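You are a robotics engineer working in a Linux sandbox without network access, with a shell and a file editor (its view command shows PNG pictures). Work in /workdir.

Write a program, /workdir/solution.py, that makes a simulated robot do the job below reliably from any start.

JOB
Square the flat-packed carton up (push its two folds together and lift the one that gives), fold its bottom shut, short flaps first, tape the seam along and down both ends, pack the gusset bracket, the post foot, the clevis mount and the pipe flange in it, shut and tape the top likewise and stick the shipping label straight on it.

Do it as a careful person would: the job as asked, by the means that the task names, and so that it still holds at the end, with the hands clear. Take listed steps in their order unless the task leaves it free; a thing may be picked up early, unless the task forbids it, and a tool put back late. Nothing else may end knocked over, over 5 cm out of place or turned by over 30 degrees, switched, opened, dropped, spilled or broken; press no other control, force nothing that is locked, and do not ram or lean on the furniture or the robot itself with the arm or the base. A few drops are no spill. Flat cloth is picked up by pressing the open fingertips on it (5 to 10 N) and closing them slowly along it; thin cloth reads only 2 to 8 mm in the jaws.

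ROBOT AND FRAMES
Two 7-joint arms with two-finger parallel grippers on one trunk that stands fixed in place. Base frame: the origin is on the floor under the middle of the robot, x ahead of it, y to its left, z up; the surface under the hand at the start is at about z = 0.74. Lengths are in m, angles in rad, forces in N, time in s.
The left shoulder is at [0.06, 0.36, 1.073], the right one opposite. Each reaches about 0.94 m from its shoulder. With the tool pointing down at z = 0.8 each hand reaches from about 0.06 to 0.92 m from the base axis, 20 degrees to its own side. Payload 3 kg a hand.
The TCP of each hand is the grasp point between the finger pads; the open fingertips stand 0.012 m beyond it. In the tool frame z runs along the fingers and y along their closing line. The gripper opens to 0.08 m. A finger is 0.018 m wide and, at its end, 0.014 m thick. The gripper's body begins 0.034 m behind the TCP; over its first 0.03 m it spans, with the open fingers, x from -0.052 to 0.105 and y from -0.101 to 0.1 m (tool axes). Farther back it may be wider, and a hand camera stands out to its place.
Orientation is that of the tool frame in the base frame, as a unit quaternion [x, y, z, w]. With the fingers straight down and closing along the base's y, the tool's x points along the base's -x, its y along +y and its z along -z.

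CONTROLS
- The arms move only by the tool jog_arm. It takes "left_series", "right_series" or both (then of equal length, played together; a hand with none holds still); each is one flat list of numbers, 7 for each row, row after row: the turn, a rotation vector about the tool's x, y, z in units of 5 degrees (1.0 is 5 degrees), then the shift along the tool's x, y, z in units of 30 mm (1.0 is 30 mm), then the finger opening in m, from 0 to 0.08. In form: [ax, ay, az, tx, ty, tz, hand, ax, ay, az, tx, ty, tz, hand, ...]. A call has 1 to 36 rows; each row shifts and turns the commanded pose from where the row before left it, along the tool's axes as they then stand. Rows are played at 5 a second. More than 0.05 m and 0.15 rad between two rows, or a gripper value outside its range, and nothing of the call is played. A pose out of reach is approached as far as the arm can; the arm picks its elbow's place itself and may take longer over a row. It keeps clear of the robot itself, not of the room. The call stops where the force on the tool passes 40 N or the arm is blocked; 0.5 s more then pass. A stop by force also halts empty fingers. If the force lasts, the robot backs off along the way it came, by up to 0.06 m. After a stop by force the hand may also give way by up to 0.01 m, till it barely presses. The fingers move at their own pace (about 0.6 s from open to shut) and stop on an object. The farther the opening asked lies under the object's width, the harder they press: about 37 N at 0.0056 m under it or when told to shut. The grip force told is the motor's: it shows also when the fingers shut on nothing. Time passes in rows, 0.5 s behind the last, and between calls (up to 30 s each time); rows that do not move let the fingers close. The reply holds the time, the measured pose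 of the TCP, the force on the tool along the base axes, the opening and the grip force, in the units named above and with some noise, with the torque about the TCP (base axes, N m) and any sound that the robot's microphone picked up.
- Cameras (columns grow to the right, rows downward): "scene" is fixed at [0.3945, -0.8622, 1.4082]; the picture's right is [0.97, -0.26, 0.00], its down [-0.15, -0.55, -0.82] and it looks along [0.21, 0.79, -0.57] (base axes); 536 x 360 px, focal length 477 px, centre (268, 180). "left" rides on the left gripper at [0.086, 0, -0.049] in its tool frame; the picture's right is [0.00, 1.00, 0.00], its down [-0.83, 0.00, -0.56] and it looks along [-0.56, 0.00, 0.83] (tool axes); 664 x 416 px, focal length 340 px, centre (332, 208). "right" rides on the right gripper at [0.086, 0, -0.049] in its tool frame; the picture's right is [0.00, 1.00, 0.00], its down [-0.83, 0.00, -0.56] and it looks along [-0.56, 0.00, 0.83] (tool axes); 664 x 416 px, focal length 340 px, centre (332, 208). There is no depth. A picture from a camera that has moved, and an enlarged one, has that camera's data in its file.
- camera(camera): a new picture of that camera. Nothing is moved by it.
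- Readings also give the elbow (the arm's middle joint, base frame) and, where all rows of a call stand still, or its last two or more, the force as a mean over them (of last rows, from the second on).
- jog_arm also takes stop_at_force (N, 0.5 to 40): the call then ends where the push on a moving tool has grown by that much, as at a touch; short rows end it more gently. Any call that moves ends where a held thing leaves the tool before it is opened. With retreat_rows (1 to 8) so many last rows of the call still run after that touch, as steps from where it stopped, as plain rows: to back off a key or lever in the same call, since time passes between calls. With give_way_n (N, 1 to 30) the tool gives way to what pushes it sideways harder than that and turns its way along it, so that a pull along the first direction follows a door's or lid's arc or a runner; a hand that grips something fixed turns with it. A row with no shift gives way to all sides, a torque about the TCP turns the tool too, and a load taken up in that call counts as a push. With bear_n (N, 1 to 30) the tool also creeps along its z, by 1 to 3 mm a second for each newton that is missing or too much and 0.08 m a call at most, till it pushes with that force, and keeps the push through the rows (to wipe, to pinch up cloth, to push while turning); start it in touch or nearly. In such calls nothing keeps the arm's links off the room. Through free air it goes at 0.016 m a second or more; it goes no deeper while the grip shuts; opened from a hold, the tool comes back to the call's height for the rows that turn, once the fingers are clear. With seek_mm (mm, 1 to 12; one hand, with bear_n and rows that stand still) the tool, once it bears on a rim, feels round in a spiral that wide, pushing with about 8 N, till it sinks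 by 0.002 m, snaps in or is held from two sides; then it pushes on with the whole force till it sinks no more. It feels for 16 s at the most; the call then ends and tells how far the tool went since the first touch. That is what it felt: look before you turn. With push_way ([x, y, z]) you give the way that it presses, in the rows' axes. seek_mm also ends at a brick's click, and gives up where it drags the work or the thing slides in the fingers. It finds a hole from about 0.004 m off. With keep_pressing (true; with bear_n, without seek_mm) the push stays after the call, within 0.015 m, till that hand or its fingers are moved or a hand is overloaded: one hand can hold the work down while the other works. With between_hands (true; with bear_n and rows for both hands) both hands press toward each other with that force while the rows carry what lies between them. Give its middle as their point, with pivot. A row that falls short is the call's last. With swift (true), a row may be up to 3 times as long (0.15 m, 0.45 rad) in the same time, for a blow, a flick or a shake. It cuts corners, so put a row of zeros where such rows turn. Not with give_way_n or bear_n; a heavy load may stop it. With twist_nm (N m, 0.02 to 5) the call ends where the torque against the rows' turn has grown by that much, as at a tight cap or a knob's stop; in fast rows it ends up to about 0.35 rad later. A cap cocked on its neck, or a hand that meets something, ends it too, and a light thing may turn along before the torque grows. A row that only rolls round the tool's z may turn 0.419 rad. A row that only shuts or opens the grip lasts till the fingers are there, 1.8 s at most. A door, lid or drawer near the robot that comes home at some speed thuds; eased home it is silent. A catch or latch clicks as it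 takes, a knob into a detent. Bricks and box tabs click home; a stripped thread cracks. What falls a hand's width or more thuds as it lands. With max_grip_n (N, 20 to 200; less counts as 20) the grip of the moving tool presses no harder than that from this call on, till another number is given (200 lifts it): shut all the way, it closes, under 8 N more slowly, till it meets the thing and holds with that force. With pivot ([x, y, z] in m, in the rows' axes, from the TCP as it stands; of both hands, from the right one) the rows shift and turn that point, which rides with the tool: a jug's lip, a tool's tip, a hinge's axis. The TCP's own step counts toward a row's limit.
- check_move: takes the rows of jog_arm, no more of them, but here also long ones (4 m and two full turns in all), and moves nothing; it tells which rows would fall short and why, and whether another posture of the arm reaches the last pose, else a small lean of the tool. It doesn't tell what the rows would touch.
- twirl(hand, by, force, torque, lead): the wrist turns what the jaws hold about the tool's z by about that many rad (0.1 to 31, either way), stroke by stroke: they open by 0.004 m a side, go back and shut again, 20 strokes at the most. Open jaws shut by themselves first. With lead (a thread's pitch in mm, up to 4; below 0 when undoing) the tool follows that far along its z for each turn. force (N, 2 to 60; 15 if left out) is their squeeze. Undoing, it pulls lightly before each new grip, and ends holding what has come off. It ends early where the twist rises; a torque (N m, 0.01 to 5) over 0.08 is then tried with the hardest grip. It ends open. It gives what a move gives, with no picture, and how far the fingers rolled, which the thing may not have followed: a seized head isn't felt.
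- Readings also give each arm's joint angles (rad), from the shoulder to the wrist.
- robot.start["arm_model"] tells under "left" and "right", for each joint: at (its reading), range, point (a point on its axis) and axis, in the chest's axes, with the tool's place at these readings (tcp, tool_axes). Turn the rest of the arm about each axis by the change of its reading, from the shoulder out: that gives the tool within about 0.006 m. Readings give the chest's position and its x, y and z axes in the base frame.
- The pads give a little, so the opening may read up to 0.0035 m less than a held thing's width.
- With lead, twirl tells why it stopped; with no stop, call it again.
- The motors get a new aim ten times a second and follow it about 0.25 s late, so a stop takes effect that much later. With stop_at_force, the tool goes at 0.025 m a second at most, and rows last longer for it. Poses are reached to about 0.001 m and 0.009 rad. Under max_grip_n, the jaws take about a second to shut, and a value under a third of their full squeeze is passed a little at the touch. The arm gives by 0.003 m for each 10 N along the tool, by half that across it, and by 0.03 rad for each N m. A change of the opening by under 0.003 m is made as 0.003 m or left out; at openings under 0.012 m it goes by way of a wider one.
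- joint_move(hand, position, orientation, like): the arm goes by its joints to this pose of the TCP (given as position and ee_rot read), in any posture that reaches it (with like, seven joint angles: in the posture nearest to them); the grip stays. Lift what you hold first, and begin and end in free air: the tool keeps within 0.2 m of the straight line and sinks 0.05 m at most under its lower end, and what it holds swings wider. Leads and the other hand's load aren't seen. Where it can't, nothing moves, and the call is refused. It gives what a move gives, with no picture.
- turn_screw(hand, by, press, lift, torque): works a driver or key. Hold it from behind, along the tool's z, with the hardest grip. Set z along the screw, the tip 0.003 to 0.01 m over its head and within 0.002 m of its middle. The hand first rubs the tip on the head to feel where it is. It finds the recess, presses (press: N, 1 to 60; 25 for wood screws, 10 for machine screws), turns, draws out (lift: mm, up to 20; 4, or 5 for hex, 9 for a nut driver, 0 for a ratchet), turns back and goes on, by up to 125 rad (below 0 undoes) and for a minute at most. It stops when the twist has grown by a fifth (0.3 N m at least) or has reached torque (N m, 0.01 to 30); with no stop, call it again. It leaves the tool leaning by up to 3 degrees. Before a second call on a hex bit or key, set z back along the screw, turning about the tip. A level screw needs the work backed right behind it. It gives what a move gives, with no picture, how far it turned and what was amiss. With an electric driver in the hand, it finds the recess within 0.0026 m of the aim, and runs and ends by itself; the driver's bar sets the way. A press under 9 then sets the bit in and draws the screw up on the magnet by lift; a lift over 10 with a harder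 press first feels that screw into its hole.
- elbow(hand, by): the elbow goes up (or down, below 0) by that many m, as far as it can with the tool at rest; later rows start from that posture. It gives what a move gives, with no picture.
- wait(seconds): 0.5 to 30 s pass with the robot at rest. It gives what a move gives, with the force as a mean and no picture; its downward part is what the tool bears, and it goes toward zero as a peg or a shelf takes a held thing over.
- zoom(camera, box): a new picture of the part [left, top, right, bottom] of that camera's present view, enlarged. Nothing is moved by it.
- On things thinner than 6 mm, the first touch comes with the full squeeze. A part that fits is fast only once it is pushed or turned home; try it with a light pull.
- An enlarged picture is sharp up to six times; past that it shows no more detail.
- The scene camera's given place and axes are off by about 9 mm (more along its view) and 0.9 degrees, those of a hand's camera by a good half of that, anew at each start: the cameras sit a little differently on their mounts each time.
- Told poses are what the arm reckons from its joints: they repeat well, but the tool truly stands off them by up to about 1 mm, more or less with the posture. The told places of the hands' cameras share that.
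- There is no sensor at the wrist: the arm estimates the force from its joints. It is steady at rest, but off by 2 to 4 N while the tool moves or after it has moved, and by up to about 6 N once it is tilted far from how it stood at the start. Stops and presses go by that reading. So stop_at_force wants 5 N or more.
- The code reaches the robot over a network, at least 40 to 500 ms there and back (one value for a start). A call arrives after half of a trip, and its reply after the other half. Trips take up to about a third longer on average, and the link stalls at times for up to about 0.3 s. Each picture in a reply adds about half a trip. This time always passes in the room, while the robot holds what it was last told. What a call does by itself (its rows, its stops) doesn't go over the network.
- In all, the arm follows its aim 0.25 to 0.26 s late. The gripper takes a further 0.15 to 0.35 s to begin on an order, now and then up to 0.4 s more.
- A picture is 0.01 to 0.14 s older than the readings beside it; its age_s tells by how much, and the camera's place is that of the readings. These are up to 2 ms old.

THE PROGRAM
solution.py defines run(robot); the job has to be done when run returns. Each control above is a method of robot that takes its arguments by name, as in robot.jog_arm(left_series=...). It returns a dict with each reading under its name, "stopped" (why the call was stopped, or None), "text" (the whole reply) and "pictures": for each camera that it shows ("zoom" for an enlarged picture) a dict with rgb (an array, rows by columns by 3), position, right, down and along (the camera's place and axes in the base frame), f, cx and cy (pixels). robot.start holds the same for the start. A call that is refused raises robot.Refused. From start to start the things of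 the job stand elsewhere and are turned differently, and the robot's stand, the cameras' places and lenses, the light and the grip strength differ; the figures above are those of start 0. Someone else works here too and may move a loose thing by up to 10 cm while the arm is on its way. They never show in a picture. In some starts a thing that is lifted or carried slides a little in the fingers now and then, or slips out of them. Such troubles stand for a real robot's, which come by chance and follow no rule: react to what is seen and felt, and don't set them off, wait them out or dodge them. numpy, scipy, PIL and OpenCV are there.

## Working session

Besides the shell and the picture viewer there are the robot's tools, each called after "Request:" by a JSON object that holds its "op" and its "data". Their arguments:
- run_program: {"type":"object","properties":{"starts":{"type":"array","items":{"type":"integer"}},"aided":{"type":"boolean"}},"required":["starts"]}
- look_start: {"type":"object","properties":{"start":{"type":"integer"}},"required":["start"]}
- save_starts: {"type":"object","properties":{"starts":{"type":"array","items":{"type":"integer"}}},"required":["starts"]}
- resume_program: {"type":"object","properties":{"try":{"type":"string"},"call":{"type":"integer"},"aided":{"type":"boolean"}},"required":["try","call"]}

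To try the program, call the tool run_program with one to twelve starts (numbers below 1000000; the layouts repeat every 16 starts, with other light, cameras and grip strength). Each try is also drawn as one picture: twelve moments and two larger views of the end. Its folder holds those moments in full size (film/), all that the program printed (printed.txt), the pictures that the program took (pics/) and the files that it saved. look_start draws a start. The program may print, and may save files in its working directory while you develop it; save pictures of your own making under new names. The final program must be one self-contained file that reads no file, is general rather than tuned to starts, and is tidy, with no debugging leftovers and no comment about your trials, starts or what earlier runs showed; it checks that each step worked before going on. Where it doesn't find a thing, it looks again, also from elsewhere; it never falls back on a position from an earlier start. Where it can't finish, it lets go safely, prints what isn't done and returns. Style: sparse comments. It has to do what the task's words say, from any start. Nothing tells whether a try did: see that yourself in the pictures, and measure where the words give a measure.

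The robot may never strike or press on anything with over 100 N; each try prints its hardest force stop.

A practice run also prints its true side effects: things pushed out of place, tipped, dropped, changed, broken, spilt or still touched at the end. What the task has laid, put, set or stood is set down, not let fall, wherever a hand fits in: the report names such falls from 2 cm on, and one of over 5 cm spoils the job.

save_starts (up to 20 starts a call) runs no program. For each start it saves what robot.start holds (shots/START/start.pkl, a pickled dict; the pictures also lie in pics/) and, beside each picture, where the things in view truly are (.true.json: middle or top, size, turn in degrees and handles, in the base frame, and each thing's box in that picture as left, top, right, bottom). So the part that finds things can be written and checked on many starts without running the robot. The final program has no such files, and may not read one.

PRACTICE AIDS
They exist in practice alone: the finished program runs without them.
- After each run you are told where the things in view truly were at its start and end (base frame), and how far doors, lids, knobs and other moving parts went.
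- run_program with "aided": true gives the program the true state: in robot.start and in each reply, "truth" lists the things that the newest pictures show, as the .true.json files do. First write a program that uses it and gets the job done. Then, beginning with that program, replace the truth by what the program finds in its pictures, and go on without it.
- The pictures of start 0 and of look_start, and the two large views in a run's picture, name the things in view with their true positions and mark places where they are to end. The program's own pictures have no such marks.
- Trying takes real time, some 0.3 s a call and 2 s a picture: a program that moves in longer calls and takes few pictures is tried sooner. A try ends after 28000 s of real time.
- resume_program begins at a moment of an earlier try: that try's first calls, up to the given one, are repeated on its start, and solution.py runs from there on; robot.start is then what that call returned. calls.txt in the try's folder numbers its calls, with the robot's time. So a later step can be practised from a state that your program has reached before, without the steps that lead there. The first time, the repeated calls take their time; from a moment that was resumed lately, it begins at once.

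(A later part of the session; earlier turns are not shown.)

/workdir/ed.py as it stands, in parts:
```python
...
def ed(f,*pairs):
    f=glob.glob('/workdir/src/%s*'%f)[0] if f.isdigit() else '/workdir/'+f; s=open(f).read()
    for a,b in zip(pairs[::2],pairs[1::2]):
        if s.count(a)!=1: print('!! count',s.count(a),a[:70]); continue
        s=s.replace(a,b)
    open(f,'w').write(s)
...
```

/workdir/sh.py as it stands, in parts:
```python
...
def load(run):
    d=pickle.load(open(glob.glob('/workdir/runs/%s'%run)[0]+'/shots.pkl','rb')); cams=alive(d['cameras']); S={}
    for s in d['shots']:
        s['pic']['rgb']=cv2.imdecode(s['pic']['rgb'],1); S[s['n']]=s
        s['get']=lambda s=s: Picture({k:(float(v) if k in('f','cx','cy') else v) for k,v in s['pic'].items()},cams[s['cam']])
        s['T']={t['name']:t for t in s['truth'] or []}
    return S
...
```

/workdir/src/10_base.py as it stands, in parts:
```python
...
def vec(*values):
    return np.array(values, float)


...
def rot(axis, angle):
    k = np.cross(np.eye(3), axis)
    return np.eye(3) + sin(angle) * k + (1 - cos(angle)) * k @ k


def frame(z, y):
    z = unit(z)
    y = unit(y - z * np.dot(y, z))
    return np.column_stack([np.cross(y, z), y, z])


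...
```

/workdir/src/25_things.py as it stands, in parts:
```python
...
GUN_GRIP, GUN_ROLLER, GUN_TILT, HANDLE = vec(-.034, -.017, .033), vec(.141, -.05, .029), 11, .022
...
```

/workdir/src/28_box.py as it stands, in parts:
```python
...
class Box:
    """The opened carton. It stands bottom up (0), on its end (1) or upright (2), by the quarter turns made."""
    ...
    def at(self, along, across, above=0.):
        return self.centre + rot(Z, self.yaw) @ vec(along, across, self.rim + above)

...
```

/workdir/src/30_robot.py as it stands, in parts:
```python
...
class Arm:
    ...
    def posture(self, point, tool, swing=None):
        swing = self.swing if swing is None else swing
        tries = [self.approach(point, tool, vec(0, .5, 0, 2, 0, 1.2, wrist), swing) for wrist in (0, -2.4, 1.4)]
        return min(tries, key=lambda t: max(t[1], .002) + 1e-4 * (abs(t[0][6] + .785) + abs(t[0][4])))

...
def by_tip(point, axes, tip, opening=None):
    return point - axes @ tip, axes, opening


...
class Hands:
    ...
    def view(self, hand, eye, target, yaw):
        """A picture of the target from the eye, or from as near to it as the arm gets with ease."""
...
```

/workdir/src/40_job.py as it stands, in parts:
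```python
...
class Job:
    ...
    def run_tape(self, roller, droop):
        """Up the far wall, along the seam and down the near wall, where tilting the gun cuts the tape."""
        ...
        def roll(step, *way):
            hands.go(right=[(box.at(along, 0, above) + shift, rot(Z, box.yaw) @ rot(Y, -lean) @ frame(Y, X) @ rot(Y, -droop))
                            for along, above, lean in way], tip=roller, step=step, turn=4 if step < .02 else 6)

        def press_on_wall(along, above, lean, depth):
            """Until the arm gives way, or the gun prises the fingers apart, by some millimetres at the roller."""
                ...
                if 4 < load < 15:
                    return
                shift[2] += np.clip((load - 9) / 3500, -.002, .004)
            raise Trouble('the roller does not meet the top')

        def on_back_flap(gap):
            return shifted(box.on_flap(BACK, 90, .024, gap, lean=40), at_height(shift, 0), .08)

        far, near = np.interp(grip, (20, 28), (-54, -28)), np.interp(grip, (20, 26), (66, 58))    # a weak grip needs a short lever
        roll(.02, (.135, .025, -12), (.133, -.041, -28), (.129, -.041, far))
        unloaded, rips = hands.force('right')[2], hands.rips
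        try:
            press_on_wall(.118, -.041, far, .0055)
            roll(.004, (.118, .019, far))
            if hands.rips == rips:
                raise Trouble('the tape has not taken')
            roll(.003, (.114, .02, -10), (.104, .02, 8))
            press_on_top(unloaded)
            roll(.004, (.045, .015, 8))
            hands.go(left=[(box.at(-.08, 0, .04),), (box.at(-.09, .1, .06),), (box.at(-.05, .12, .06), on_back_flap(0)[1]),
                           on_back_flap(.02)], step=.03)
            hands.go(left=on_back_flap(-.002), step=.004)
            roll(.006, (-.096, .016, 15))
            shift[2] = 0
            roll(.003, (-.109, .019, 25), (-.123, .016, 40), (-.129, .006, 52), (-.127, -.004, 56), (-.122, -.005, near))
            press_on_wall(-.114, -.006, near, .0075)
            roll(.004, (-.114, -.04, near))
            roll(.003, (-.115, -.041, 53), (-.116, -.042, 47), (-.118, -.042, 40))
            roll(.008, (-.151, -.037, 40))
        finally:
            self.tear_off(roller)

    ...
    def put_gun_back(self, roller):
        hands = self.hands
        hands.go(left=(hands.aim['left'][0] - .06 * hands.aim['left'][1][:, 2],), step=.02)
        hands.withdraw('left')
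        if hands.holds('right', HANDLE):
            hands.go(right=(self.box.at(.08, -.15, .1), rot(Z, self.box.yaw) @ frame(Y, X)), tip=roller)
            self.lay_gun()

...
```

```bash
cd /workdir && cat src/20_vision.py src/25_things.py
```

```text
# ---------------------------------------------------------------- pictures and outline fitting

class Camera:
    """What is learned about a camera: its mounting error and its colour of the bare table."""

    def __init__(self):
        self.mount = np.zeros(6)
        self.tint = None


class Picture:
    def __init__(self, shot, camera):
        self.camera = camera
        self.rgb = shot['rgb']
        self.focal, self.centre = shot['f'], vec(shot['cx'], shot['cy']) - .5
        self.told = vec(*shot['position']), np.column_stack([shot['right'], shot['down'], shot['along']])
        log = np.log(cv2.GaussianBlur(self.rgb.astype('f4'), (0, 0), .8) + 6)
        warm, red = log[..., 0] - log[..., 2], log[..., 0] - log[..., 1]
        if camera.tint is None:
            camera.tint = self.table_tint(warm, red, log[..., 1])
        self.light, self.warm, self.red = log[..., 1], warm - camera.tint[0], red - camera.tint[1]

    def table_tint(self, warm, red, light):
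        """The commonest colour among the light, slightly warm pixels."""
        pale = (light > np.percentile(light, 60)) & (warm > -.15) & (warm < .45)
        count, bins = np.histogram(warm[pale], np.arange(-.15, .46, .01))
        table = pale & (abs(warm - bins[np.convolve(count, [1, 2, 3, 2, 1], 'same').argmax()] - .005) < .03)
        return float(np.median(warm[table])), float(np.median(red[table]))

    def pose(self):
        (position, axes), mount = self.told, self.camera.mount
        return position + axes @ mount[:3], axes @ Rotation.from_rotvec(mount[3:]).as_matrix()

    def project(self, points):
        position, axes = self.pose()
        local = (points - position) @ axes
        return self.centre + self.focal * local[..., :2] / np.maximum(local[..., 2:], .01)

    def on_level(self, pixels, z):
        position, axes = self.pose()
        flat = (np.asarray(pixels, float) - self.centre) / self.focal
        rays = flat @ axes[:, :2].T + axes[:, 2]
        return position + rays * (z - position[2]) / np.minimum(rays[..., 2:], -1e-3)

    def shows(self, pixels, margin=3):
        height, width = self.light.shape
        u, v = pixels[..., 0], pixels[..., 1]
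        aside, below = np.moveaxis((pixels - self.centre) / self.focal, -1, 0)
        fingers = (below > .27) & (abs(aside) > .3) & (abs(aside) < .9)
        return (u > margin) & (u < width - margin) & (v > margin) & (v < height - margin) & ~fingers

    def sample(self, image, pixels):
        grid = np.atleast_2d(np.moveaxis(pixels, -1, 0)[0]).shape
        where = np.ascontiguousarray(pixels.reshape(*grid, 2), 'f4')
        values = cv2.remap(image, where, None, cv2.INTER_LINEAR, borderMode=cv2.BORDER_REPLICATE)
        return values.reshape(pixels.shape[:-1])

    def card(self):
        return ramp(self.warm, 0, .4) * ramp(self.red, .55, .4)

    def metal(self):
        return np.maximum(ramp(self.warm, 0, -.12) * ramp(self.warm, -.7, -.5), self.glare())

    def glare(self):
        return ramp(self.rgb.min(axis=2).astype('f4'), 240, 252)

    def scarlet(self):
        return ramp(self.red - .55 * self.warm, .05, .3) * ramp(self.red, .2, .5)

    def blue(self):
        return ramp(self.warm, -.6, -.9)

    def bare(self):
        return ramp(abs(self.warm), .13, .04)

    def paper(self):
        usual = np.median(self.light[abs(self.warm) < .04])
        return np.maximum(ramp(self.warm, 0, -.07) * ramp(np.exp(self.light - usual), .5, 1.3), self.glare())


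def ramp(values, zero, one):
    return np.clip((values - zero) / (one - zero), 0, 1)


def outline(picture, solids, spacing=4):
    """Points on the joint silhouette of convex solids: vertex pairs, shares between them, outward normals."""
    pixels = picture.project(np.vstack(solids))
    starts = np.cumsum([0] + [len(solid) for solid in solids])
    hulls = [a + cv2.convexHull(pixels[a:b].astype('f4'), returnPoints=False)[:, 0] for a, b in zip(starts, starts[1:])]
    first, second = np.concatenate(hulls), np.concatenate([np.roll(hull, -1) for hull in hulls])
    sides = pixels[second] - pixels[first]
    lengths = np.linalg.norm(sides, axis=1) + 1e-9
    normals = np.column_stack([sides[:, 1], -sides[:, 0]]) / lengths[:, None]
    counts = np.diff(np.round(np.r_[0, np.cumsum(np.minimum(lengths, 900))] / spacing)).astype(int)
    side = np.repeat(np.arange(len(first)), counts)
    share = np.concatenate([(np.arange(n) + .5) / max(n, 1) for n in counts])
    points = pixels[first[side]] + sides[side] * share[:, None]
    beyond = (points + .02 * normals[side]) @ normals.T - np.sum(pixels[first] * normals, axis=1)
    cover = np.maximum.reduceat(beyond, np.cumsum([0] + [len(hull) for hull in hulls[:-1]]), axis=1)
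    keep = (cover > 0).all(axis=1) & picture.shows(points)
    return first[side[keep]], second[side[keep]], share[keep, None], normals[side[keep]]


def find_edges(picture, image, points, normals, reach):
    """Along each normal, how far off the image steps down, and by how much."""
    steps = np.arange(-reach - 3, reach + 3.1, .5)
    profile = picture.sample(image, points[:, None] + normals[:, None] * steps[:, None])
    kernel = np.float32([[1, 1, 1, 1, .8, .5, 0, -.5, -.8, -1, -1, -1, -1]]) / 5.3
    drop = cv2.filter2D(profile, -1, kernel)
    best = 6 + (drop * np.exp(-.3 * (steps / reach) ** 2))[:, 6:-6].argmax(axis=1)
    before, peak, after = (drop[np.arange(len(best)), best + k] for k in (-1, 0, 1))
    fine = np.clip((after - before) / np.maximum(4 * peak - 2 * before - 2 * after, 1e-6), -.5, .5)
    return steps[best] + .5 * fine, peak


def fit(shape, guess, spread, pictures, colour, reaches=(12, 8, 5, 3, 3), cameras=()):
    """Fits shape(*values) to the outlines in the pictures, and with it the mounts of the given cameras.

    Gives the values and the share of the outline that was found where they put it."""
    size = len(guess)
    prior = np.concatenate([guess] + [np.zeros(6) for _ in cameras])
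    spread = np.concatenate([spread] + [[.004] * 3 + [.007] * 3 for _ in cameras])
    values = np.concatenate([guess] + [camera.mount for camera in cameras]).astype(float)
    images = [colour(picture) for picture in pictures]
    free = np.flatnonzero(spread)

    def positions(values, marks):
        for k, camera in enumerate(cameras):
            camera.mount = values[size + 6 * k:size + 6 * k + 6]
        corners = np.vstack(shape(*values[:size]))
        return [picture.project(corners[a] + (corners[b] - corners[a]) * share)
                for picture, (a, b, share, _) in zip(pictures, marks)]

    def across(values, marks):
        return np.concatenate([np.sum(p * mark[3], axis=1) for p, mark in zip(positions(values, marks), marks)])

    found = 0.
    for reach in reaches:
        marks = [outline(picture, shape(*values[:size])) for picture in pictures]
        edges = [find_edges(picture, image, points, mark[3], reach) for picture, image, points, mark
                 in zip(pictures, images, positions(values, marks), marks) if len(points)]
        if not edges:
            return values[:size], 0.
        miss, strength = np.hstack(edges)
        now = across(values, marks)
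        slopes = np.column_stack([across(values + np.eye(len(values))[k] * spread[k] / 100, marks) - now
                                  for k in free]) * 100
        change = np.zeros(len(free))
        for scale in (reach / 2, reach / 3, reach / 4, reach / 4):
            weight = ramp(strength, .15, .5) / (1 + ((miss - slopes @ change) / scale) ** 2) ** 2 / scale ** 2 / 4
            weighted = slopes.T * weight
            change = np.linalg.solve(weighted @ slopes + np.eye(len(free)),
                                     weighted @ miss - (values - prior)[free] / spread[free])
        values[free] += change * spread[free]
        found = np.mean((strength > .25) & (abs(miss - slopes @ change) < 1.5))
        positions(values, marks)
    corners = np.vstack(shape(*values[:size]))
    return values[:size], found * max(picture.shows(picture.project(corners)).mean() for picture in pictures)


def rough_fit(shape, guess, spans, pictures, colour):
    """Varies one value after another within its span until the shape covers the colour best."""
    images = [cv2.resize(colour(picture) - .5, None, fx=.5, fy=.5, interpolation=cv2.INTER_AREA) for picture in pictures]

    def cover(values):
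        total, solids = 0., shape(*values)
        for picture, image in zip(pictures, images):
            mask = np.zeros(image.shape, 'u1')
            for solid in solids:
                cv2.fillConvexPoly(mask, cv2.convexHull((picture.project(solid) * 4).astype('i4')), 1, shift=3)
            total += image[mask > 0].sum()
        return total - 25 * np.sum(abs(values - guess)[free] / np.array(spans)[free])

    values, free = np.array(guess, float), np.flatnonzero(spans)
    for scale in (1, .6, .3, .15):
        for k in free:
            values = max((values + np.eye(len(values))[k] * spans[k] * scale * n for n in np.linspace(-1, 1, 9)), key=cover)
    return values


CELL = .003
MAP = np.stack(np.meshgrid(np.arange(.2, 1.1, CELL), np.arange(-.9, .6, CELL), indexing='ij'), -1)


def cell(points):
    index = np.round((points[..., :2] - MAP[0, 0]) / CELL).astype(int)
    return np.clip(index[..., 0], 0, MAP.shape[0] - 1), np.clip(index[..., 1], 0, MAP.shape[1] - 1)


def from_above(pictures, colour, z):
    """The pictures' colour laid on the level z; NaN where a picture doesn't show it."""
    layers = []
    for picture in pictures:
        pixels = picture.project(np.dstack([MAP, np.full(MAP.shape[:2], z)]))
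        layers.append(np.ma.masked_where(~picture.shows(pixels), picture.sample(colour(picture), pixels)))
    return np.ma.array(layers)


def stencil(solids, origin, shape):
    mask = np.zeros(shape, 'u1')
    for solid in solids:
        corners = np.round((solid[:, 1::-1] - origin[::-1]) / CELL * 8).astype('i4')
        cv2.fillConvexPoly(mask, cv2.convexHull(corners), 1, shift=3)
    return mask


def search(pictures, colour, solids, z, yaws, count):
    """The likeliest places (x, y, yaw) of a flat outline on the level z."""
    view = from_above(pictures, colour, z).mean(axis=0).filled(0).astype('f4')
    radius = int(max(np.linalg.norm(solid[:, :2], axis=1).max() for solid in solids) / CELL)
    rim = 3 + radius // 20
    half, brush = radius + rim + 2, np.ones((2 * rim + 1,) * 2)
    scores = []
    for yaw in yaws:
        mask = stencil(placed(solids, 0, 0, yaw), -vec(half, half) * CELL, (2 * half + 1,) * 2)
        inner, outer = mask - cv2.erode(mask, brush), cv2.dilate(mask, brush) - mask
        scores.append(cv2.filter2D(view, -1, inner / inner.sum() - outer / outer.sum()))
    best, places = np.max(scores, axis=0), []
    for _ in range(count):
        spot = np.unravel_index(best.argmax(), best.shape)
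        if best[spot] < .25:
            break
        places.append(vec(*MAP[spot], yaws[np.argmax([score[spot] for score in scores])]))
        best[np.linalg.norm(MAP - MAP[spot], axis=2) < .04] = 0
    return places


# ---------------------------------------------------------------- the things and how they are found

LONG, SHORT, BOARD, HALF_WALL, FLAP = .21, .15, .0036, .0505, .075
NEAR, FAR, FRONT, BACK = 180, 0, -90, 90
SIDES = (NEAR, FAR, FRONT, BACK)
STRAIGHT, SHUT = (0, 0, 0, 0), (90, 90, 90, 90)
CRATE_TOP = TABLE + .075


def carton_solids(corner, upper, lower):
    """Walls and flaps round the tube's middle; a flap's angle is 0 in line with its wall and 90 when shut."""
    slant, solids = vec(cos(corner), sin(corner), 0), []
    walls = ((-LONG / 2 * X, -slant, SHORT), (LONG / 2 * X, slant, SHORT),
             (-SHORT / 2 * slant, X, LONG), (SHORT / 2 * slant, -X, LONG))
    for (middle, along, length), top, bottom in zip(walls, upper, lower):
        axes = np.array([along, np.cross(along, Z), Z])
        hinge = HALF_WALL - (BOARD if length == SHORT else 0)
        solids.append(block((-length / 2, length / 2), (0, BOARD), (-hinge, hinge)) @ axes + middle)
        flap = block((BOARD - length / 2, length / 2 - BOARD), (-BOARD / 2, BOARD / 2), (0, FLAP))
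        for end, angle in ((1, top), (-1, bottom)):
            solids.append((flap @ rot(X, -angle) + (0, BOARD / 2, hinge)) * (1, 1, end) @ axes + middle)
    return solids


def lying_carton(x, y, yaw, corner=2.):
    """(x, y) is the left fold; yaw points from it to the right fold."""
    along = vec(cos(yaw), sin(yaw), 0)
    middle = vec(x, y, TABLE + BOARD + SHORT / 2 * sin(corner)) + along * (LONG + SHORT * cos(corner)) / 2
    return [solid @ np.array([along, Z, np.cross(along, Z)]) + middle
            for solid in carton_solids(corner, STRAIGHT, STRAIGHT)]


def plate(length, width, height):
    x, y = length / 2, width / 2
    return np.vstack([block((-x, x), (.002 - y, y - .002), (0, height)), block((.002 - x, x - .002), (-y, y), (0, height))])


def lug(y):
    rim = [(.015 * cos(a), .023 + .015 * sin(a)) for a in range(0, 181, 30)] + [(.015, 0), (-.015, 0)]
    return np.array([(x, y + side, z) for x, z in rim for side in (-.002, .002)])


class Kind:
    """A sort of part: its solids, the turn after which it looks the same, its grip and its place in the carton.

    The hand's yaw is the part's plus `across`; `tilt` raises the hand's camera over the carton's rim."""

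    def __init__(self, solids, period, grip, width, across, slot, tilt):
        self.solids, self.period, self.grip, self.width = solids, period, vec(*grip), width
        self.across, self.slot, self.tilt = across, slot, tilt
        self.radius = np.linalg.norm(solids[0][:, :2], axis=1).max()

    def grip_pose(self, place, turn, tilt, rise, play):
        return placed([self.grip], *place)[0] + rise * Z, down(place[2] + turn) @ rot(Y, tilt), self.width + play


PARTS = {
    'post foot': Kind([plate(.07, .05, .004), block((-.014, .014), (-.014, .014), (0, .038))],
                      180, (0, 0, .038), .028, 90, (-.042, .04), 15),
    'gusset bracket': Kind([plate(.06, .048, .003), block((-.03, -.027), (-.024, .024), (0, .038)),
                            np.vstack([block((-.027, .02), (-.0015, .0015), [0]), (-.027, 0, .034)])],
                           360, (-.0285, 0, .038), .048, 0, (.042, -.008), 10),
    'clevis mount': Kind([plate(.064, .044, .004), lug(-.012), lug(.012)],
                         180, (0, 0, .035), .028, 0, (.042, .035), 15),
    'pipe flange': Kind([cylinder(0, 0, .027, (0, .004)), cylinder(0, 0, .0133, (0, .036))],
                        0, (0, 0, .036), .027, 0, (-.042, -.018), 0),
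}
GUN_HANDLE = np.vstack([block((-.149, -.025), (-.0277, -.0063), (.016, .042)),
                        block((-.149, -.025), (-.0237, -.0103), (.012, .046)),
                        block((-.1515, -.0225), (-.0237, -.0103), (.016, .042))])
GUN_RED = [GUN_HANDLE, cylinder(.0366, .0103, .0367, (.052, .053))]
GUN = [GUN_HANDLE, cylinder(.0366, .0103, .054, (0, .058)), block((-.045, .04), (-.035, .03), (0, .01)),
       np.vstack([cylinder(.141, -.05, .012, (0, .058)), block([.05], (-.045, .04), (0, .058))])]
GUN_GRIP, GUN_ROLLER, GUN_TILT, HANDLE = vec(-.034, -.017, .033), vec(.141, -.05, .029), 11, .022
LABEL = [block((-.057, .057), (-.038, .038), (.0748, .075))]
FEEDER = [block((-.033, .085), (-.06, .06), (0, .075))] + LABEL


def refit(solids, place, pictures, colour, reaches=(10, 6, 4, 3, 3), turns=True):
    return fit(lambda *pose: placed(solids, *pose), place, (.02, .02, 20 * turns), pictures, colour, reaches)


def best_of(results, least):
    """The best fit's values, or None where none is good enough."""
    values, found = max(results, key=lambda result: result[1], default=(None, 0))
    return values if found >= least else None


def find_flat_carton(pictures, least=.7):
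    sheet = [block((0, LONG + SHORT), (-.125, .125), [0])]
    places = search(pictures, Picture.card, sheet, TABLE + .008, range(-177, 0, 3), 1)
    return best_of([fit(lying_carton, place, (.02, .02, 5), pictures, Picture.card) for place in places], least)


def find_gun(pictures):
    places = search(pictures, Picture.scarlet, GUN_RED, TABLE + .048, range(-180, 180, 4), 2)
    return best_of([refit(GUN_RED, place, pictures, Picture.scarlet) for place in places], .6)


def gun_droop(picture):
    """How far the held gun has turned nose down in the fingers, from where its handle's edges converge."""
    rows = np.arange(150, 330, 3)
    patches = cv2.connectedComponents((picture.scarlet() > .2).astype('u1'))[1][rows]
    handle = patches == np.bincount(patches[:, 270:400].ravel(), minlength=2)[1:].argmax() + 1
    widths = handle.shape[1] - handle.argmax(axis=1) - handle[:, ::-1].argmax(axis=1)
    slope, offset = np.polyfit(rows, widths, 1)
    if slope > -.05 or np.std(widths - slope * rows - offset) > 6:
        return None
    ray = (0, (-offset / slope - picture.centre[1]) / picture.focal, 1)
    ray = CAMERA_AXES @ Rotation.from_rotvec(picture.camera.mount[3:]).apply(ray)
    return heading((-ray[0], ray[2]))


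def find_label(pictures):
    places = search(pictures, Picture.paper, LABEL, TABLE + .075, range(-90, 90, 5), 4)
    return best_of([refit(LABEL, place, pictures, Picture.paper) for place in places], .65)


def find_parts(pictures, names, on_table):
    """Where the named parts stand; every metal patch on the table is tried as each of them."""
    tried = []
    for x, y, _ in search(pictures, Picture.metal, [cylinder(0, 0, .031, [0])], TABLE + .006, [0], 12):
        for name in names if on_table(x, y) else ():
            kind = PARTS[name]
            rough = [refit(kind.solids, (x, y, yaw), pictures, Picture.metal, (12, 7, 4), kind.period > 0)
                     for yaw in range(0, kind.period or 1, 30)]
            tried.append((name, *refit(kind.solids, best_of(rough, 0), pictures, Picture.metal, (4, 3, 3), kind.period > 0)))
    found = {}
    for name, place, share in sorted(tried, key=lambda trial: -trial[2]):
        if share > .5 and name not in found and all(np.hypot(*(place - p)[:2]) > .035 for p in found.values()):
            found[name] = place
    return found


def find_edge(pictures):
    """The x of the table's front edge."""
    bare = from_above(pictures, Picture.bare, TABLE).min(axis=0).filled(0)[:, abs(MAP[0, :, 1] + .15) < .5]
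    share = bare.mean(axis=1)
    return MAP[4 + np.argmax(share[5:] - share[:-5]) - 1, 0, 0]


def find_crates(pictures):
    """The cells of the map that are blue both at the crates' foot and at their rim."""
    foot, rim = (from_above(pictures, Picture.blue, z).min(axis=0).filled(1) > .4 for z in (TABLE, CRATE_TOP))
    return cv2.dilate(cv2.erode((foot & rim).astype('u1'), np.ones((3, 3))), np.ones((7, 7))) > 0
```

```bash
cd /workdir && cat dev.py build.py lg.sh sh.py ed.py; cat tmp/v.py
```

```text
# ================= development harness (not part of the final program)
import pickle,zlib,base64,traceback,time as _time
np.set_printoptions(suppress=True,linewidth=200)
class Proxy:
    def __init__(s,r): s.r=r; s.start=r.start; s.Refused=r.Refused; s.n=0; s.t=r.start['time']; s.truth={}; s.f=open('log.txt','w'); s.states={}; s.shots=[]; s.pic=0
    def log(s,*a): print('%d t%.0f'%(s.n,s.t),*a,file=s.f,flush=True)
    def __getattr__(s,k):
        def call(**kw):
            s.n+=1; r=getattr(s.r,k)(**kw); s.t=r.get('time',s.t)
            if r.get('truth') and k in('camera','zoom'):
                for t in r['truth']: s.truth[t['name'].replace('flat-packed carton','C').strip()]=dict(t,n=s.n)
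            if k in('camera','zoom'):
                p=r['pictures'][kw['camera'] if k=='camera' else 'zoom']; f=sys._getframe(); w=[]
                while f: w+=[f.f_code.co_name] if f.f_code.co_name in vars(Job) else []; f=f.f_back
                s.shots.append(dict(n=s.n,cam=kw['camera'],where=w,pic={a:(np.array(v) if a!='rgb' else cv2.imencode('.png',v)[1]) for a,v in p.items()},truth=r.get('truth'),aim=dict(s.job.hands.aim),box=s.job.box and (s.job.box.turns,*s.job.box.values())))
            for l in r['text'].split('\n'):
                if not l.startswith(('left_','right_','time','chest')) and 'joints allow' not in l and not('as much as was asked' in l and sys._getframe(3).f_code.co_name in('set_down','stand_up','lay_gun')) and 'stops so far' not in l and k not in('camera','zoom') and l.strip(): s.log('  >',re.sub(r'the force on the tool |; the commanded pose.*|\(the readings.*?\)|, approached as far as the arm can| by as much as was asked|\(1 is at the shoulder\)','',l)[:150])
            if k=='jog_arm' and SPY:
                T={t['name']:t for c in SPY for t in s.r.camera(camera=c)['truth']}; b=s.job.box; M=rot(Z,b.yaw).T; p=vec(*r['right_position']); R=Rotation.from_quat(r['right_ee_rot']).as_matrix(); g=T.get('red tape gun'); c=T.get('flat-packed carton')
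                s.log('SPY','L' if 'left_series' in kw else 'R',(M@(p+R@vec(-.175,-.033,0)-b.at(0,0))*1000).round(),g and (R.T@(vec(*g['centre'])-p)*1000).round(),c and (c['centre'],c['yaw']),(M@r['right_force']).round(),(R.T@r['right_moment']).round(2))
            if k=='jog_arm':
                F=[np.linalg.norm(r[h+'_force']) for h in HANDS]; f=sys._getframe()
                while f.f_back and f.f_code.co_name not in vars(Job): f=f.f_back
                for h in HANDS:
                    q=vec(*r[h+'_joint angles'])
                    if h+'_series' in kw and abs(q[:,None]-s.job.hands.arms[h].limits).min()<.06: s.log('  Q',f.f_code.co_name,h,q.round(2))
                if f.f_code.co_name=='run_tape' and 'right_series' in kw and TAPE_LOG:
                    g=sys._getframe()
                    while g.f_back is not f: g=g.f_back
                    b=s.job.box; M=rot(Z,b.yaw).T; p=vec(*r['right_position'])+Rotation.from_quat(r['right_ee_rot']).as_matrix()@f.f_locals['roller']
                    if g.f_code.co_name!='roll' or TAPE_LOG>1: s.log('  T',g.f_code.co_name,(M@(p-b.at(0,0))*1000).round().astype(int),'shift',(M@f.f_locals['shift']*1000).round().astype(int),'F',(M@r['right_force']).round().astype(int),(M@r['left_force']).round().astype(int),'open %.1f'%(r['right_opening']*1000))
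                if 'left_series' in kw and r['left_elbow'][1]>.40: s.log('  E',f.f_code.co_name,np.round(r['left_elbow'],2),np.round(r['left_joint angles'],1))
                if max(F)>FORCE_LOG: s.log('  F',f.f_code.co_name,f.f_lineno,*[np.round(r[h+'_force']).astype(int) for h in HANDS])
            return r
        return call
import sys
SPY=[]; FORCE_LOG=17; TAPE_LOG=1
def carton_truth(t):
    if 'C' not in t: return ''
    s='C%s y%.0f t%s '%(np.round(t['C']['centre'],3),t['C']['yaw'],t['C']['tilt'])
    for n in sorted(t):
        if 'now' in t[n] and t[n]['n']>=t['C']['n']-3 and abs(t[n]['now'])>1.5: s+=''.join(w[0] if w!='bottom' else 'B' for w in n.split()[1:3])+':%.0f '%t[n]['now']
    return s
def rel(P,h,name):
    t=P.truth.get(name); p,R=P.job.hands.pose(h)
    return t and ((R.T@(vec(*t['centre'])-p)*1000).round(),t['yaw'],t.get('tilt'),P.n-t['n'])
def watch(name):
    f=getattr(Job,name)
    def g(job,*a,**k):
        P=job.hands.robot
        if not name.startswith(('look','follow')):
            P.log(name,*[x if not isinstance(x,tuple) else np.round(x,3) for x in a if isinstance(x,(str,int,tuple)) and name not in('put_gun_back','run_tape')][:2]); h=job.hands; r=h.robot; h.robot=None; reply=h.reply; h.reply={k:v for k,v in reply.items() if k not in('pictures','arm_model','truth')}
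            P.states[P.n]=name,zlib.compress(pickle.dumps(plain(job))); h.robot=r; h.reply=reply
        try:
            v=f(job,*a,**k)
            if name=='raise_gun':
                d=rel(P,'right','red tape gun'); P.log(' droop',round(v,1),d and (d[0],round(heading((-d[0][0],d[0][2])),1),d[-1]),'grip',job.hands.reply['right_finger_force'])
            return v
        except Trouble as t: P.log('!!',name,t); raise
        finally:
            if name in('look_at_box','follow_box') and job.box: P.log(name,job.box.turns,job.box.values()[:2].round(4),job.box.values()[2:].round().astype(int),LAST,'|',carton_truth(P.truth))
            if name=='look_at_lying': P.log(name,job.lying.round(3),LAST,'|',carton_truth(P.truth))
            if name in('survey','look_for_parts'): P.log(name,job.edge,{n[:4]:(p[:2].round(3).tolist(),n in P.truth and ((p[:2]-P.truth[n]['centre'][:2])*1000).round().tolist()) for n,p in job.parts.items()})
            if name=='take_part': P.log(' took',a[0],'opening',job.hands.opening('left'),LAST,rel(P,'left',a[0]))
    g.__name__=name; setattr(Job,name,g)
def plain(o):
    if type(o).__name__ in('Job','Hands','Arm','Camera','Box'): return ('OBJ',type(o).__name__,plain(vars(o)))
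    return {k:plain(v) for k,v in o.items()} if isinstance(o,dict) else o
def alive(o):
    if isinstance(o,tuple) and len(o)==3 and isinstance(o[0],str) and o[0]=='OBJ':
        x=object.__new__(globals()[o[1]]); x.__dict__=alive(o[2]); return x
    return {k:alive(v) for k,v in o.items()} if isinstance(o,dict) else o
LAST=[0]; _fit=fit
def fit(*a,**k):
    r=_fit(*a,**k); LAST[0]=round(float(r[1]),2); return r
for _n in 'survey look_for_parts look_at_box look_at_lying follow_box take_part park slide_flat unfold stand_up shear spread fold_short_flaps shut_and_tape take_gun raise_gun run_tape put_gun_back quarter_turn pack_part take_label lay_label'.split()+WATCH:
    if hasattr(Job,_n): watch(_n)
def run(robot):
    P=Proxy(robot)
    if RESUME:
        n,blob=min(RESUME,key=lambda r:abs(r[0]-robot.start['time']))[1:]; job=alive(pickle.loads(zlib.decompress(base64.b64decode(blob)))); job.hands.robot=P; P.n=n
    else: job=Job(P)
    P.job=job
    try:
        try: main(job,P); P.log('DONE')
        except (Trouble,robot.Refused) as t: print('Stopped',t); P.log('STOPPED',t)
        job.hands.withdraw()
    except Exception: print(traceback.format_exc()[-700:]); P.log(traceback.format_exc()[-900:])
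    finally: pickle.dump(P.states,open('states.pkl','wb')); pickle.dump(dict(shots=P.shots,cameras=plain(job.hands.cameras)),open('shots.pkl','wb'))
#!/usr/bin/env python3
"""build.py final | build.py [-r try:call,...] [-w names] ['code using job,P']"""
import sys,glob,pickle,base64,re
src=''.join(open(f).read() for f in sorted(glob.glob('/workdir/src/*.py'))); a=sys.argv[1:]
if a!=['final']:
    R=[]; W=[]
    while a and a[0] in('-r','-w'):
        if a[0]=='-w': W=a[1].split(',')
        else:
            for x in a[1].split(','):
                t,n=x.split(':'); d=glob.glob('/workdir/runs/%s*'%t)[0]; name,b=pickle.load(open(d+'/states.pkl','rb'))[int(n)]
                tm=float(re.search(r'^%s t(\d+) '%n,open(d+'/log.txt').read(),re.M)[1]); R.append((tm,int(n),base64.b64encode(b).decode())); print(d,name,tm)
        a=a[2:]
    code=a[0] if a else 'for name,step in job.steps(): step()'
    src+='\nRESUME=%r\nWATCH=%r\n'%(R,W)+open('/workdir/dev.py').read()+'def main(job,P):\n'+''.join('    '+l+'\n' for l in code.split('\n'))
compile(src,'solution.py','exec'); open('/workdir/solution.py','w').write(src); print(len(src))
#!/bin/bash
# lg.sh run [regex] : troubles and ends of a batch
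for d in /workdir/runs/$1*; do echo "== ${d##*/}"; grep -E "${2:-leant|!!|STOPPED|DONE|Error|limit|reach|blocked|thud|  Q |  E |droop|  F |left the|slid }" $d/log.txt | cut -c1-${W:-170} | head -${N:-14}; grep -vE "^Stopped" $d/printed.txt | cut -c1-120 | head -5; done
"""load shots of a dev run"""
import sys,glob,pickle,os
sys.path.insert(0,'/workdir')
for f in sorted(glob.glob('/workdir/src/*.py')): exec(open(f).read())
np.set_printoptions(suppress=True,linewidth=200)
def alive(o):
    if isinstance(o,tuple) and len(o)==3 and isinstance(o[0],str) and o[0]=='OBJ':
        x=object.__new__(globals()[o[1]]); x.__dict__=alive(o[2]); return x
    return {k:alive(v) for k,v in o.items()} if isinstance(o,dict) else o
def load(run):
    d=pickle.load(open(glob.glob('/workdir/runs/%s'%run)[0]+'/shots.pkl','rb')); cams=alive(d['cameras']); S={}
    for s in d['shots']:
        s['pic']['rgb']=cv2.imdecode(s['pic']['rgb'],1); S[s['n']]=s
        s['get']=lambda s=s: Picture({k:(float(v) if k in('f','cx','cy') else v) for k,v in s['pic'].items()},cams[s['cam']])
        s['T']={t['name']:t for t in s['truth'] or []}
    return S
def state(run,n):
    import zlib
    return alive(pickle.loads(zlib.decompress(pickle.load(open(glob.glob('/workdir/runs/%s'%run)[0]+'/states.pkl','rb'))[n][1])))
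def draw(p,solids,col=(255,0,255),im=None):
    im=p.rgb.copy() if im is None else im; a,b,s,n=outline(p,solids,3); V=np.vstack(solids)
    for u,v in p.project(V[a]+(V[b]-V[a])*s): cv2.circle(im,(int(round(u)),int(round(v))),0,col,-1)
    return im
def show(ims,cols=2,sc=1):
    ims=[cv2.resize(np.dstack([np.clip(i*255,0,255).astype('u1')]*3) if i.ndim==2 else i,None,fx=sc,fy=sc,interpolation=cv2.INTER_AREA if sc<1 else cv2.INTER_CUBIC) for i in ims]
    h=max(i.shape[0] for i in ims); w=max(i.shape[1] for i in ims); M=np.zeros((h*((len(ims)+cols-1)//cols),w*cols,3),'u1')
    for k,i in enumerate(ims): M[k//cols*h:k//cols*h+i.shape[0],k%cols*w:k%cols*w+i.shape[1]]=i
    cv2.imwrite('/workdir/tmp/a.png',M[...,::-1])
def true_box(s,turns):
    T=s['T']; C='flat-packed carton'
    if C not in T or C+' back wall' not in T: return None
    c=np.mean([T[C]['centre'],T[C+' back wall']['centre']],0); d=np.subtract(T[C+' back wall']['centre'],T[C]['centre'])
    return c,d
"""ed(file, old, new, ...) : checked replacements in src"""
import glob
def ed(f,*pairs):
    f=glob.glob('/workdir/src/%s*'%f)[0] if f.isdigit() else '/workdir/'+f; s=open(f).read()
    for a,b in zip(pairs[::2],pairs[1::2]):
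        if s.count(a)!=1: print('!! count',s.count(a),a[:70]); continue
        s=s.replace(a,b)
    open(f,'w').write(s)
def sub(f,start,end,new):
    f=glob.glob('/workdir/src/%s*'%f)[0]; s=open(f).read(); a=s.index(start); b=s.index(end,a+1) if end else len(s); open(f,'w').write(s[:a]+new+s[b:])
exec(open('/workdir/sh.py').read())
S=load(sys.argv[1]); k=int(sys.argv[2])
show([S[n]['pic']['rgb'] for n in list(S)[-k:]],2,float(sys.argv[3]) if sys.argv[3:] else .8)
```

```bash
cd /workdir && cut -c1-170 runs/066_start15/log.txt | head -60; echo; grep -n -E "  T |heard|droop" runs/058_start14/log.txt | cut -c1-150 | head -50
```

```text
214 t375 run_tape
215 t378   T roll [130   1 -42] shift [0 0 0] F [ 5 -1 -7] [-1 -1 10] open 22.0
216 t379   > heard: rip
216 t379   T press_on_wall [122   0 -45] shift [0 0 0] F [ 8 -1 -7] [-2 -1 10] open 22.4
217 t383   > heard: rip
217 t383   T roll [119   0  17] shift [1 0 0] F [ 2 -2 -9] [-1 -1 10] open 22.0
218 t386   T roll [104  -1  20] shift [1 0 0] F [ 4  0 -7] [-1 -1 10] open 22.0
219 t388   > heard: rip
219 t388   T press_on_top [101   0  17] shift [1 0 0] F [ 5 -1  0] [-1 -1  9] open 22.0
220 t391   > heard: rip, rip
220 t391   T roll [49 -1 16] shift [1 0 0] F [6 0 3] [ 0 -1  9] open 22.0
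223 t403   > heard: rip, rip, rip, rip
223 t403   T roll [-94  -1  15] shift [1 0 0] F [ 5 -1 -4] [-4  2  7] open 22.0
224 t408   T roll [-121   -2   -7] shift [1 0 0] F [ 3  0 -7] [-1  1  7] open 22.0
225 t409   T press_on_wall [-115   -1   -9] shift [1 0 0] F [-1  0 -7] [1 1 7] open 22.5
226 t411   T roll [-112    0  -42] shift [3 0 0] F [ 0  0 -5] [1 1 7] open 23.0
227 t413   T roll [-113   -1  -43] shift [3 0 0] F [ 2  0 -8] [1 2 7] open 22.8
228 t414   T roll [-147   -1  -38] shift [3 0 0] F [ 5 -1 -8] [0 2 8] open 22.8
229 t417   > heard: snap
229 t417 put_gun_back
247 t446 look_at_box 0 [ 0.5972 -0.1849] [-31  89  90  90  86  87] [0.71] | 
254 t453 DONE

30:218 t404  droop -11.0 (array([-34.,  18.,  -4.]), np.float64(-6.7), 0) grip 27.6
32:220 t410   > heard: rip
33:220 t410   T press_on_wall [114   0 -49] shift [0 0 0] F [ 2 -4 -4] [-3  0 10]
34:221 t412   > heard: rip
35:222 t415   > heard: rip
36:223 t416   T press_on_top [94  0 10] shift [0 0 0] F [-2 -2  0] [0 0 8]
37:224 t417   T press_on_top [94  0 10] shift [ 0  0 -1] F [-2 -3  3] [0 0 8]
38:225 t420   > heard: rip, rip
39:228 t433   > heard: rip, rip, rip, rip
40:230 t439   > heard: rip
41:230 t439   T press_on_wall [-117    0  -20] shift [ 0  0 -1] F [-12  -3  -4] [ 2 -1  8]
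42:231 t442   > heard: rip
43:232 t444   > heard: snap
81:437 t839  droop -10.3 (array([-34.,  18.,  -4.]), np.float64(-6.7), 0) grip 27.7
83:439 t844   > heard: rip
84:439 t844   T press_on_wall [114  -1 -49] shift [0 0 0] F [ 2 -2 -5] [-2  2  9]
85:440 t847   > heard: rip, rip
86:441 t849   > heard: rip
87:442 t851   T press_on_top [93  0  9] shift [0 0 0] F [-2 -2 -3] [-1  1  8]
88:443 t852   T press_on_top [93  1  9] shift [ 0  0 -2] F [-2 -3  2] [0 1 8]
89:444 t855   > heard: rip, rip
90:447 t867   > heard: rip, rip, rip, rip
91:449 t873   > heard: rip
92:449 t873   T press_on_wall [-118    1  -20] shift [ 0  0 -2] F [-9 -3 -4] [ 0 -1  7]
93:450 t876   > heard: rip, rip, snap, rip
94:451 t878   > heard: snap
```

```bash
cd /workdir && cat tmp/t3.py; cat mock.py | head -70; grep -h "grip [0-9]" runs/05[3-8]*/log.txt | sed 's/.*grip//' | sort -n | tr '\n' ' '
```

```text
exec(open('/workdir/sh.py').read())
S=pickle.load(open('/workdir/shots/0/start.pkl','rb')); A=Arm(S['arm_model']['right'],S['chest position'],25)
nose=vec(-.175,-.033,0)
def ok(x,y,yaw,th,turns,along,above,lean,sw):
    b=Box(turns,x,y,yaw); p,R,_=by_tip(b.at(along,0,above),rot(Z,yaw)@rot(Y,-lean)@frame(Y,X)@rot(Y,-th),rot(Y,th)@nose)
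    q,e=A.posture(p,R,sw); return e<.001 and .55<q[3]<2.9 and q[5]>-.4 and abs(q[:,None]-A.limits).min()>.08
def edge(f,a,b):
    for _ in range(6):
        m=(a+b)/2
        if f(m): a=m
        else: b=m
    return a
for t in (0,2):
 for y in (-.18,-.14):
  for yaw in (-26,-32):
    o=[]
    for th in (0,-10):
        hi=edge(lambda x:all(ok(x,y,yaw,th,t,.128,a,-54,25) for a in(.02,-.047)),.55,.75)
        lo=edge(lambda x:all(any(ok(x,y,yaw,th,t,al,ab,le,sw) for sw in(45,25,70)) for al,ab,le in((-.127,-.006,56),(-.114,-.043,58))),.66,.45)
        o.append('th%d %.3f-%.3f'%(th,lo,hi))
    print(t,y,yaw,*o)
"""offline reach/clearance check: mock.py [layouts]"""
import sys,glob,pickle,os
os.environ['OMP_NUM_THREADS']='1'
sys.path.insert(0,'/workdir'); from sv import survey
for f in sorted(glob.glob('/workdir/src/*.py')): exec(open(f).read().replace('if give > .6 * depth:','shift[:]=0\n                if 1:').replace('if hands.rips == rips','if 0').replace('if 4 < load < 15','if 1'))
cv2.setNumThreads(1); np.set_printoptions(suppress=True,linewidth=200)
FOOT=[.82,.86,1.01,.92,.88,.83,.97,.99,.97,.84,.89,.82,.82,.80,.77,.82]
START=pickle.load(open('/workdir/shots/0/start.pkl','rb'))
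def scene(i):
    f='/workdir/tmp/scene%d.pkl'%i
    if not os.path.exists(f):
        S,t=survey(i); cams={'l':Camera(),'r':Camera()}; P={k:Picture(v,cams[k[-1]]) for k,v in S.items() if k[-1]!='s'}
        A=[P[k] for k in P if k[:-2] in('over','c0','c1')]; c=find_flat_carton([P['over:l'],P['over:r']],0)
        c,q=fit(lying_carton,c,[.02,.02,5],A,Picture.card,(14,10,6,4,3,3),list(cams.values())); L=[P[k] for k in ('over:l','side:l') if k in P]
        pickle.dump(dict(lying=c,edge=find_edge(A),crates=find_crates(A+L)&(MAP[...,0]>find_edge(A)),gun=find_gun([P['over:r'],P['c0:r']]),label=find_label(L),parts={n:vec(*t[n]['centre'][:2],t[n]['yaw']*(PARTS[n].period>0)) for n in PARTS}),open(f,'wb'))
    return pickle.load(open(f,'rb'))
def segs(arm,q):
    x,R,P,A=arm.forward(q); fl=x-R[:,2]*.103
    return dict(upper=(P[1],P[3],.075),fore=(P[3],P[5],.075),wr=(P[5],P[6],.06),l7=(P[6],fl,.055),hand=(x-R[:,2]*.07-R[:,1]*.07,x-R[:,2]*.07+R[:,1]*.07,.032),cam=(x-R[:,2]*.06,x-R[:,2]*.06+R[:,0]*.09,.02))
TT=np.linspace(0,1,12)[:,None]
class Fake:
    Refused=ValueError
    def __init__(s,i):
        s.start=START; s.i=i; s.q={h:vec(*START[h+'_joint angles']) for h in HANDS}; s.g=dict(left=.08,right=.08); s.log={}; s.t=0; s.sw=dict(left=0,right=25); s.gun=None
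    def bind(s,job): s.job=job; s.cmd={h:job.hands.pose(h) for h in HANDS}
    def note(s,what,v,lim):
        f=sys._getframe()
        while f and not (f.f_code.co_name in vars(Job) and f.f_code.co_name not in('attempt','seek','handle')): f=f.f_back
        j=s.job; k=(f.f_code.co_name if f else 'end')+('%d'%j.box.turns if j.box else ''),what
        if v<lim: s.log[k]=min(v,s.log.get(k,(9,))[0]),f.f_lineno if f and v<s.log.get(k,(9,))[0] else s.log.get(k,(0,0))[1]
    def check(s,hs):
        j=s.job; S={h:segs(j.hands.arms[h],s.q[h]) for h in HANDS}; pts={h:{k:(a+(b-a)*TT,r) for k,(a,b,r) in S[h].items()} for h in HANDS}
        s.note('arms',min(np.linalg.norm(a[:,None]-b[None],axis=2).min()-r-u for k,(a,r) in pts['left'].items() for m,(b,u) in pts['right'].items() if not(k in('hand','cam') and m in('hand','cam'))),.04)
        s.note('hands',min(np.linalg.norm(a[:,None]-b[None],axis=2).min()-r-u for k,(a,r) in pts['left'].items() for m,(b,u) in pts['right'].items() if k in('hand','cam') and m in('hand','cam')),.005)
        for h in hs:
            p,R=s.cmd[h]; arm=j.hands.arms[h]; P=hand_points(s.g[h])@R.T+p
            P=np.vstack([P,(block((-.033,.033),(-.1,0,.1),[-.1])@R.T+p),(block([.105],(-.022,.022),[-.08])@R.T+p)]+[a+d*r for k,(a,r) in pts[h].items() if k in('fore','wr','l7') for d in(-Z,X,unit(X-Z))])
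            if h=='right' and s.gun is not None: P=np.vstack([P,s.gun@R.T+p])
            for name,H in s.H.items():
                if name=='gun' and s.near_gun and h=='right': continue
                d=P[:,2]-H[cell(P)]; d=d[H[cell(P)]>TABLE+.005]
                if len(d): s.note(h[0]+'-'+name,d.min(),.004)
            m=(abs(P[:,1]+.25)<.25)&(P[:,2]<1.02)
            if m.any(): s.note(h[0]+'-poster',((FOOT[s.i]+(P[m,2]-.74)*.75-P[m,0])*.8).min(),.015)
            s.note(h[0]+'-j%d'%(abs(s.q[h][:,None]-arm.limits).min(1).argmin()+1),abs(s.q[h][:,None]-arm.limits).min()/10,.008); s.note(h[0]+'-straight',(s.q[h][3]-.35)/10,.02)
            if h=='left': s.note('elbow',.42-S[h]['upper'][1][1],0)
    def reply(s):
        r=dict(stopped=None,text='')
        for h in HANDS: r.update({h+'_position':s.cmd[h][0],h+'_ee_rot':Rotation.from_matrix(s.cmd[h][1]).as_quat(),h+'_force':[0,0,0],h+'_opening':s.g[h],h+'_finger_force':float(os.environ.get('GRIP',21))})
        return r
    def solve(s,h):
        arm=s.job.hands.arms[h]; q=s.q[h]; s.q[h],e=arm.approach(*s.cmd[h],q,s.sw[h])
        if e>.001:
            for sw in (s.sw[h],s.sw[h]+25):
                if e>.001: s.q[h],e=min((s.q[h],e),arm.posture(*s.cmd[h],sw),key=lambda r:r[1])
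        s.note(h[0]+'-miss',-e,-.001)
    def jog_arm(s,**k):
        rows={h:np.reshape(k[h+'_series'],(-1,7)) for h in HANDS if h+'_series' in k}; n=len(next(iter(rows.values()))); s.t+=n*.2+.8
        for i in range(n):
            for h,r in rows.items():
                r=r[i]; assert np.linalg.norm(r[3:6])*.03<.05 and np.linalg.norm(r[:3])*5<8.59 and 0<=r[6]<=.08,r
                p,R=s.cmd[h]; s.cmd[h]=p+R@r[3:6]*.03,R@Rotation.from_rotvec(np.radians(r[:3]*5)).as_matrix(); s.g[h]=r[6]; s.solve(h)
            if i%2==0 or i==n-1: s.check(rows)
        return s.reply()
    def joint_move(s,hand,position,orientation,like):
        s.cmd[hand]=vec(*position),Rotation.from_quat(orientation).as_matrix(); s.q[hand]=vec(*like); s.sw[hand]=30 if sys._getframe(2).f_code.co_name=='take_label' else s.job.hands.arms[hand].swing; s.solve(hand); s.check([hand]); s.t+=4; return s.reply()
Hands.force=lambda *a:vec(0,0,0)
Hands.holds=lambda *a:True; Hands.picture=lambda *a:None
def gun_droop(p): return -6.
def refit(solids,place,*a): return place,1.
 20.4  21.1  21.5  24.7  25.3  27.6  27.7 
```

```bash
cd /workdir && cat > tmp/t4.py <<'E'
exec(open('/workdir/sh.py').read())
S=pickle.load(open('/workdir/shots/0/start.pkl','rb')); A=Arm(S['arm_model']['right'],S['chest position'],25)
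nose=vec(-.175,-.033,0)
for t,xs in ((0,(.595,.62)),(2,(.565,.585,.605,.635))):
 for x in xs:
  for th in (0,-10):
   o=[]
   for lean in (58,66,72,78,84):
    b=Box(t,x,-.18,-30); w=[]
    for above in (-.006,-.04):
      p,R,_=by_tip(b.at(-.116,0,above),rot(Z,-30)@rot(Y,-lean)@frame(Y,X)@rot(Y,-th),rot(Y,th)@nose)
      best=max(((A.posture(p,R,sw),sw) for sw in (25,45,70)),key=lambda r:abs(r[0][0][:,None]-A.limits).min()-100*r[0][1])
      (q,e),sw=best; d=abs(q[:,None]-A.limits).min(1); w.append((d.min()-(e>.001),d.argmin()+1,sw,q[3]))
    m=min(w); o.append('%d: %.2f j%d s%d q4 %.2f'%(lean,*m))
   print(t,x,th,' | '.join(o))
print(A.limits)
E
python3 tmp/t4.py
```

```text
0 0.595 0 58: 0.18 j4 s45 q4 2.85 | 66: 0.18 j5 s70 q4 2.82 | 72: 0.20 j4 s70 q4 2.84 | 78: 0.19 j4 s70 q4 2.85 | 84: 0.19 j4 s70 q4 2.85
0 0.595 -10 58: 0.26 j4 s70 q4 2.77 | 66: 0.25 j4 s70 q4 2.79 | 72: 0.25 j4 s70 q4 2.79 | 78: 0.24 j4 s70 q4 2.79 | 84: 0.25 j4 s70 q4 2.79
0 0.62 0 58: 0.25 j4 s45 q4 2.79 | 66: 0.22 j4 s45 q4 2.82 | 72: 0.24 j5 s70 q4 2.77 | 78: 0.26 j4 s70 q4 2.78 | 84: 0.25 j4 s70 q4 2.78
0 0.62 -10 58: 0.33 j4 s70 q4 2.71 | 66: 0.31 j4 s70 q4 2.72 | 72: 0.31 j4 s70 q4 2.73 | 78: 0.31 j4 s70 q4 2.73 | 84: 0.31 j4 s70 q4 2.73
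2 0.565 0 58: 0.17 j4 s70 q4 2.86 | 66: 0.16 j4 s70 q4 2.87 | 72: 0.16 j4 s70 q4 2.87 | 78: 0.17 j4 s70 q4 2.86 | 84: 0.19 j4 s70 q4 2.85
2 0.565 -10 58: 0.21 j4 s70 q4 2.83 | 66: 0.21 j4 s70 q4 2.83 | 72: 0.22 j4 s70 q4 2.82 | 78: 0.23 j4 s70 q4 2.81 | 84: 0.25 j4 s70 q4 2.79
2 0.585 0 58: 0.23 j4 s70 q4 2.81 | 66: 0.21 j4 s70 q4 2.82 | 72: 0.21 j4 s70 q4 2.82 | 78: 0.22 j4 s70 q4 2.82 | 84: 0.23 j4 s70 q4 2.80
2 0.585 -10 58: 0.26 j4 s70 q4 2.78 | 66: 0.26 j4 s70 q4 2.78 | 72: 0.26 j4 s70 q4 2.77 | 78: 0.27 j4 s70 q4 2.76 | 84: 0.29 j4 s70 q4 2.75
2 0.605 0 58: 0.28 j4 s70 q4 2.76 | 66: 0.27 j4 s70 q4 2.77 | 72: 0.26 j4 s70 q4 2.77 | 78: 0.27 j4 s70 q4 2.77 | 84: 0.28 j4 s70 q4 2.76
2 0.605 -10 58: 0.31 j4 s70 q4 2.73 | 66: 0.31 j4 s70 q4 2.73 | 72: 0.31 j4 s70 q4 2.73 | 78: 0.32 j4 s70 q4 2.72 | 84: 0.33 j4 s70 q4 2.70
2 0.635 0 58: 0.36 j4 s70 q4 2.68 | 66: 0.35 j4 s70 q4 2.69 | 72: 0.34 j4 s70 q4 2.70 | 78: 0.34 j4 s70 q4 2.69 | 84: 0.35 j4 s70 q4 2.68
2 0.635 -10 58: 0.38 j4 s70 q4 2.65 | 66: 0.38 j4 s70 q4 2.66 | 72: 0.38 j4 s70 q4 2.65 | 78: 0.39 j4 s70 q4 2.65 | 84: 0.40 j4 s70 q4 2.63
[[-2.86234  2.86234]
 [-1.72788  1.72788]
 [-2.86234  2.86234]
 [ 0.10472  3.03687]
 [-2.86234  2.86234]
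 [-0.57596  3.12414]
 [-3.64774  2.07694]]
```

```bash
cd /workdir && python3 - <<'E'
from ed import *
ed('40',"np.interp(grip, (20, 26), (66, 58))","np.interp(grip, (20, 28), (80, 66))",
"roll(.003, (-.109, .019, 25), (-.123, .016, 40), (-.129, .006, 52), (-.127, -.004, 56), (-.122, -.005, near))",
"roll(.003, (-.109, .018, 25), (-.121, .015, 40), (-.127, .006, 55), (-.126, -.002, near - 8), (-.122, -.004, near))",
"press_on_wall(-.114, -.006, near, .0075)","press_on_wall(-.114, -.004, near, .0065)",
"roll(.003, (-.115, -.041, 53), (-.116, -.042, 47), (-.118, -.042, 40))","roll(.003, (-.115, -.041, 60), (-.116, -.042, 47), (-.118, -.042, 40))")
E
cat > tmp/tape.txt <<'E'
globals()['TAPE_LOG']=2
h=job.hands; b=job.box; job.gun_rest=job.gun; nose=(GUN_ROLLER-GUN_GRIP)*(-1,1,-1)
job.run_tape(nose,-.5)
job.put_gun_back(nose)
h.view('right',b.at(.26,-.1,.14),b.at(.1,0,-.02),110)
h.view('left',b.at(-.24,.1,.14),b.at(-.1,0,-.02),-50)
E
./build.py -r 058_start15:214 "$(cat tmp/tape.txt)"
```

```text
/workdir/runs/058_start15 run_tape 375.0
89225
```

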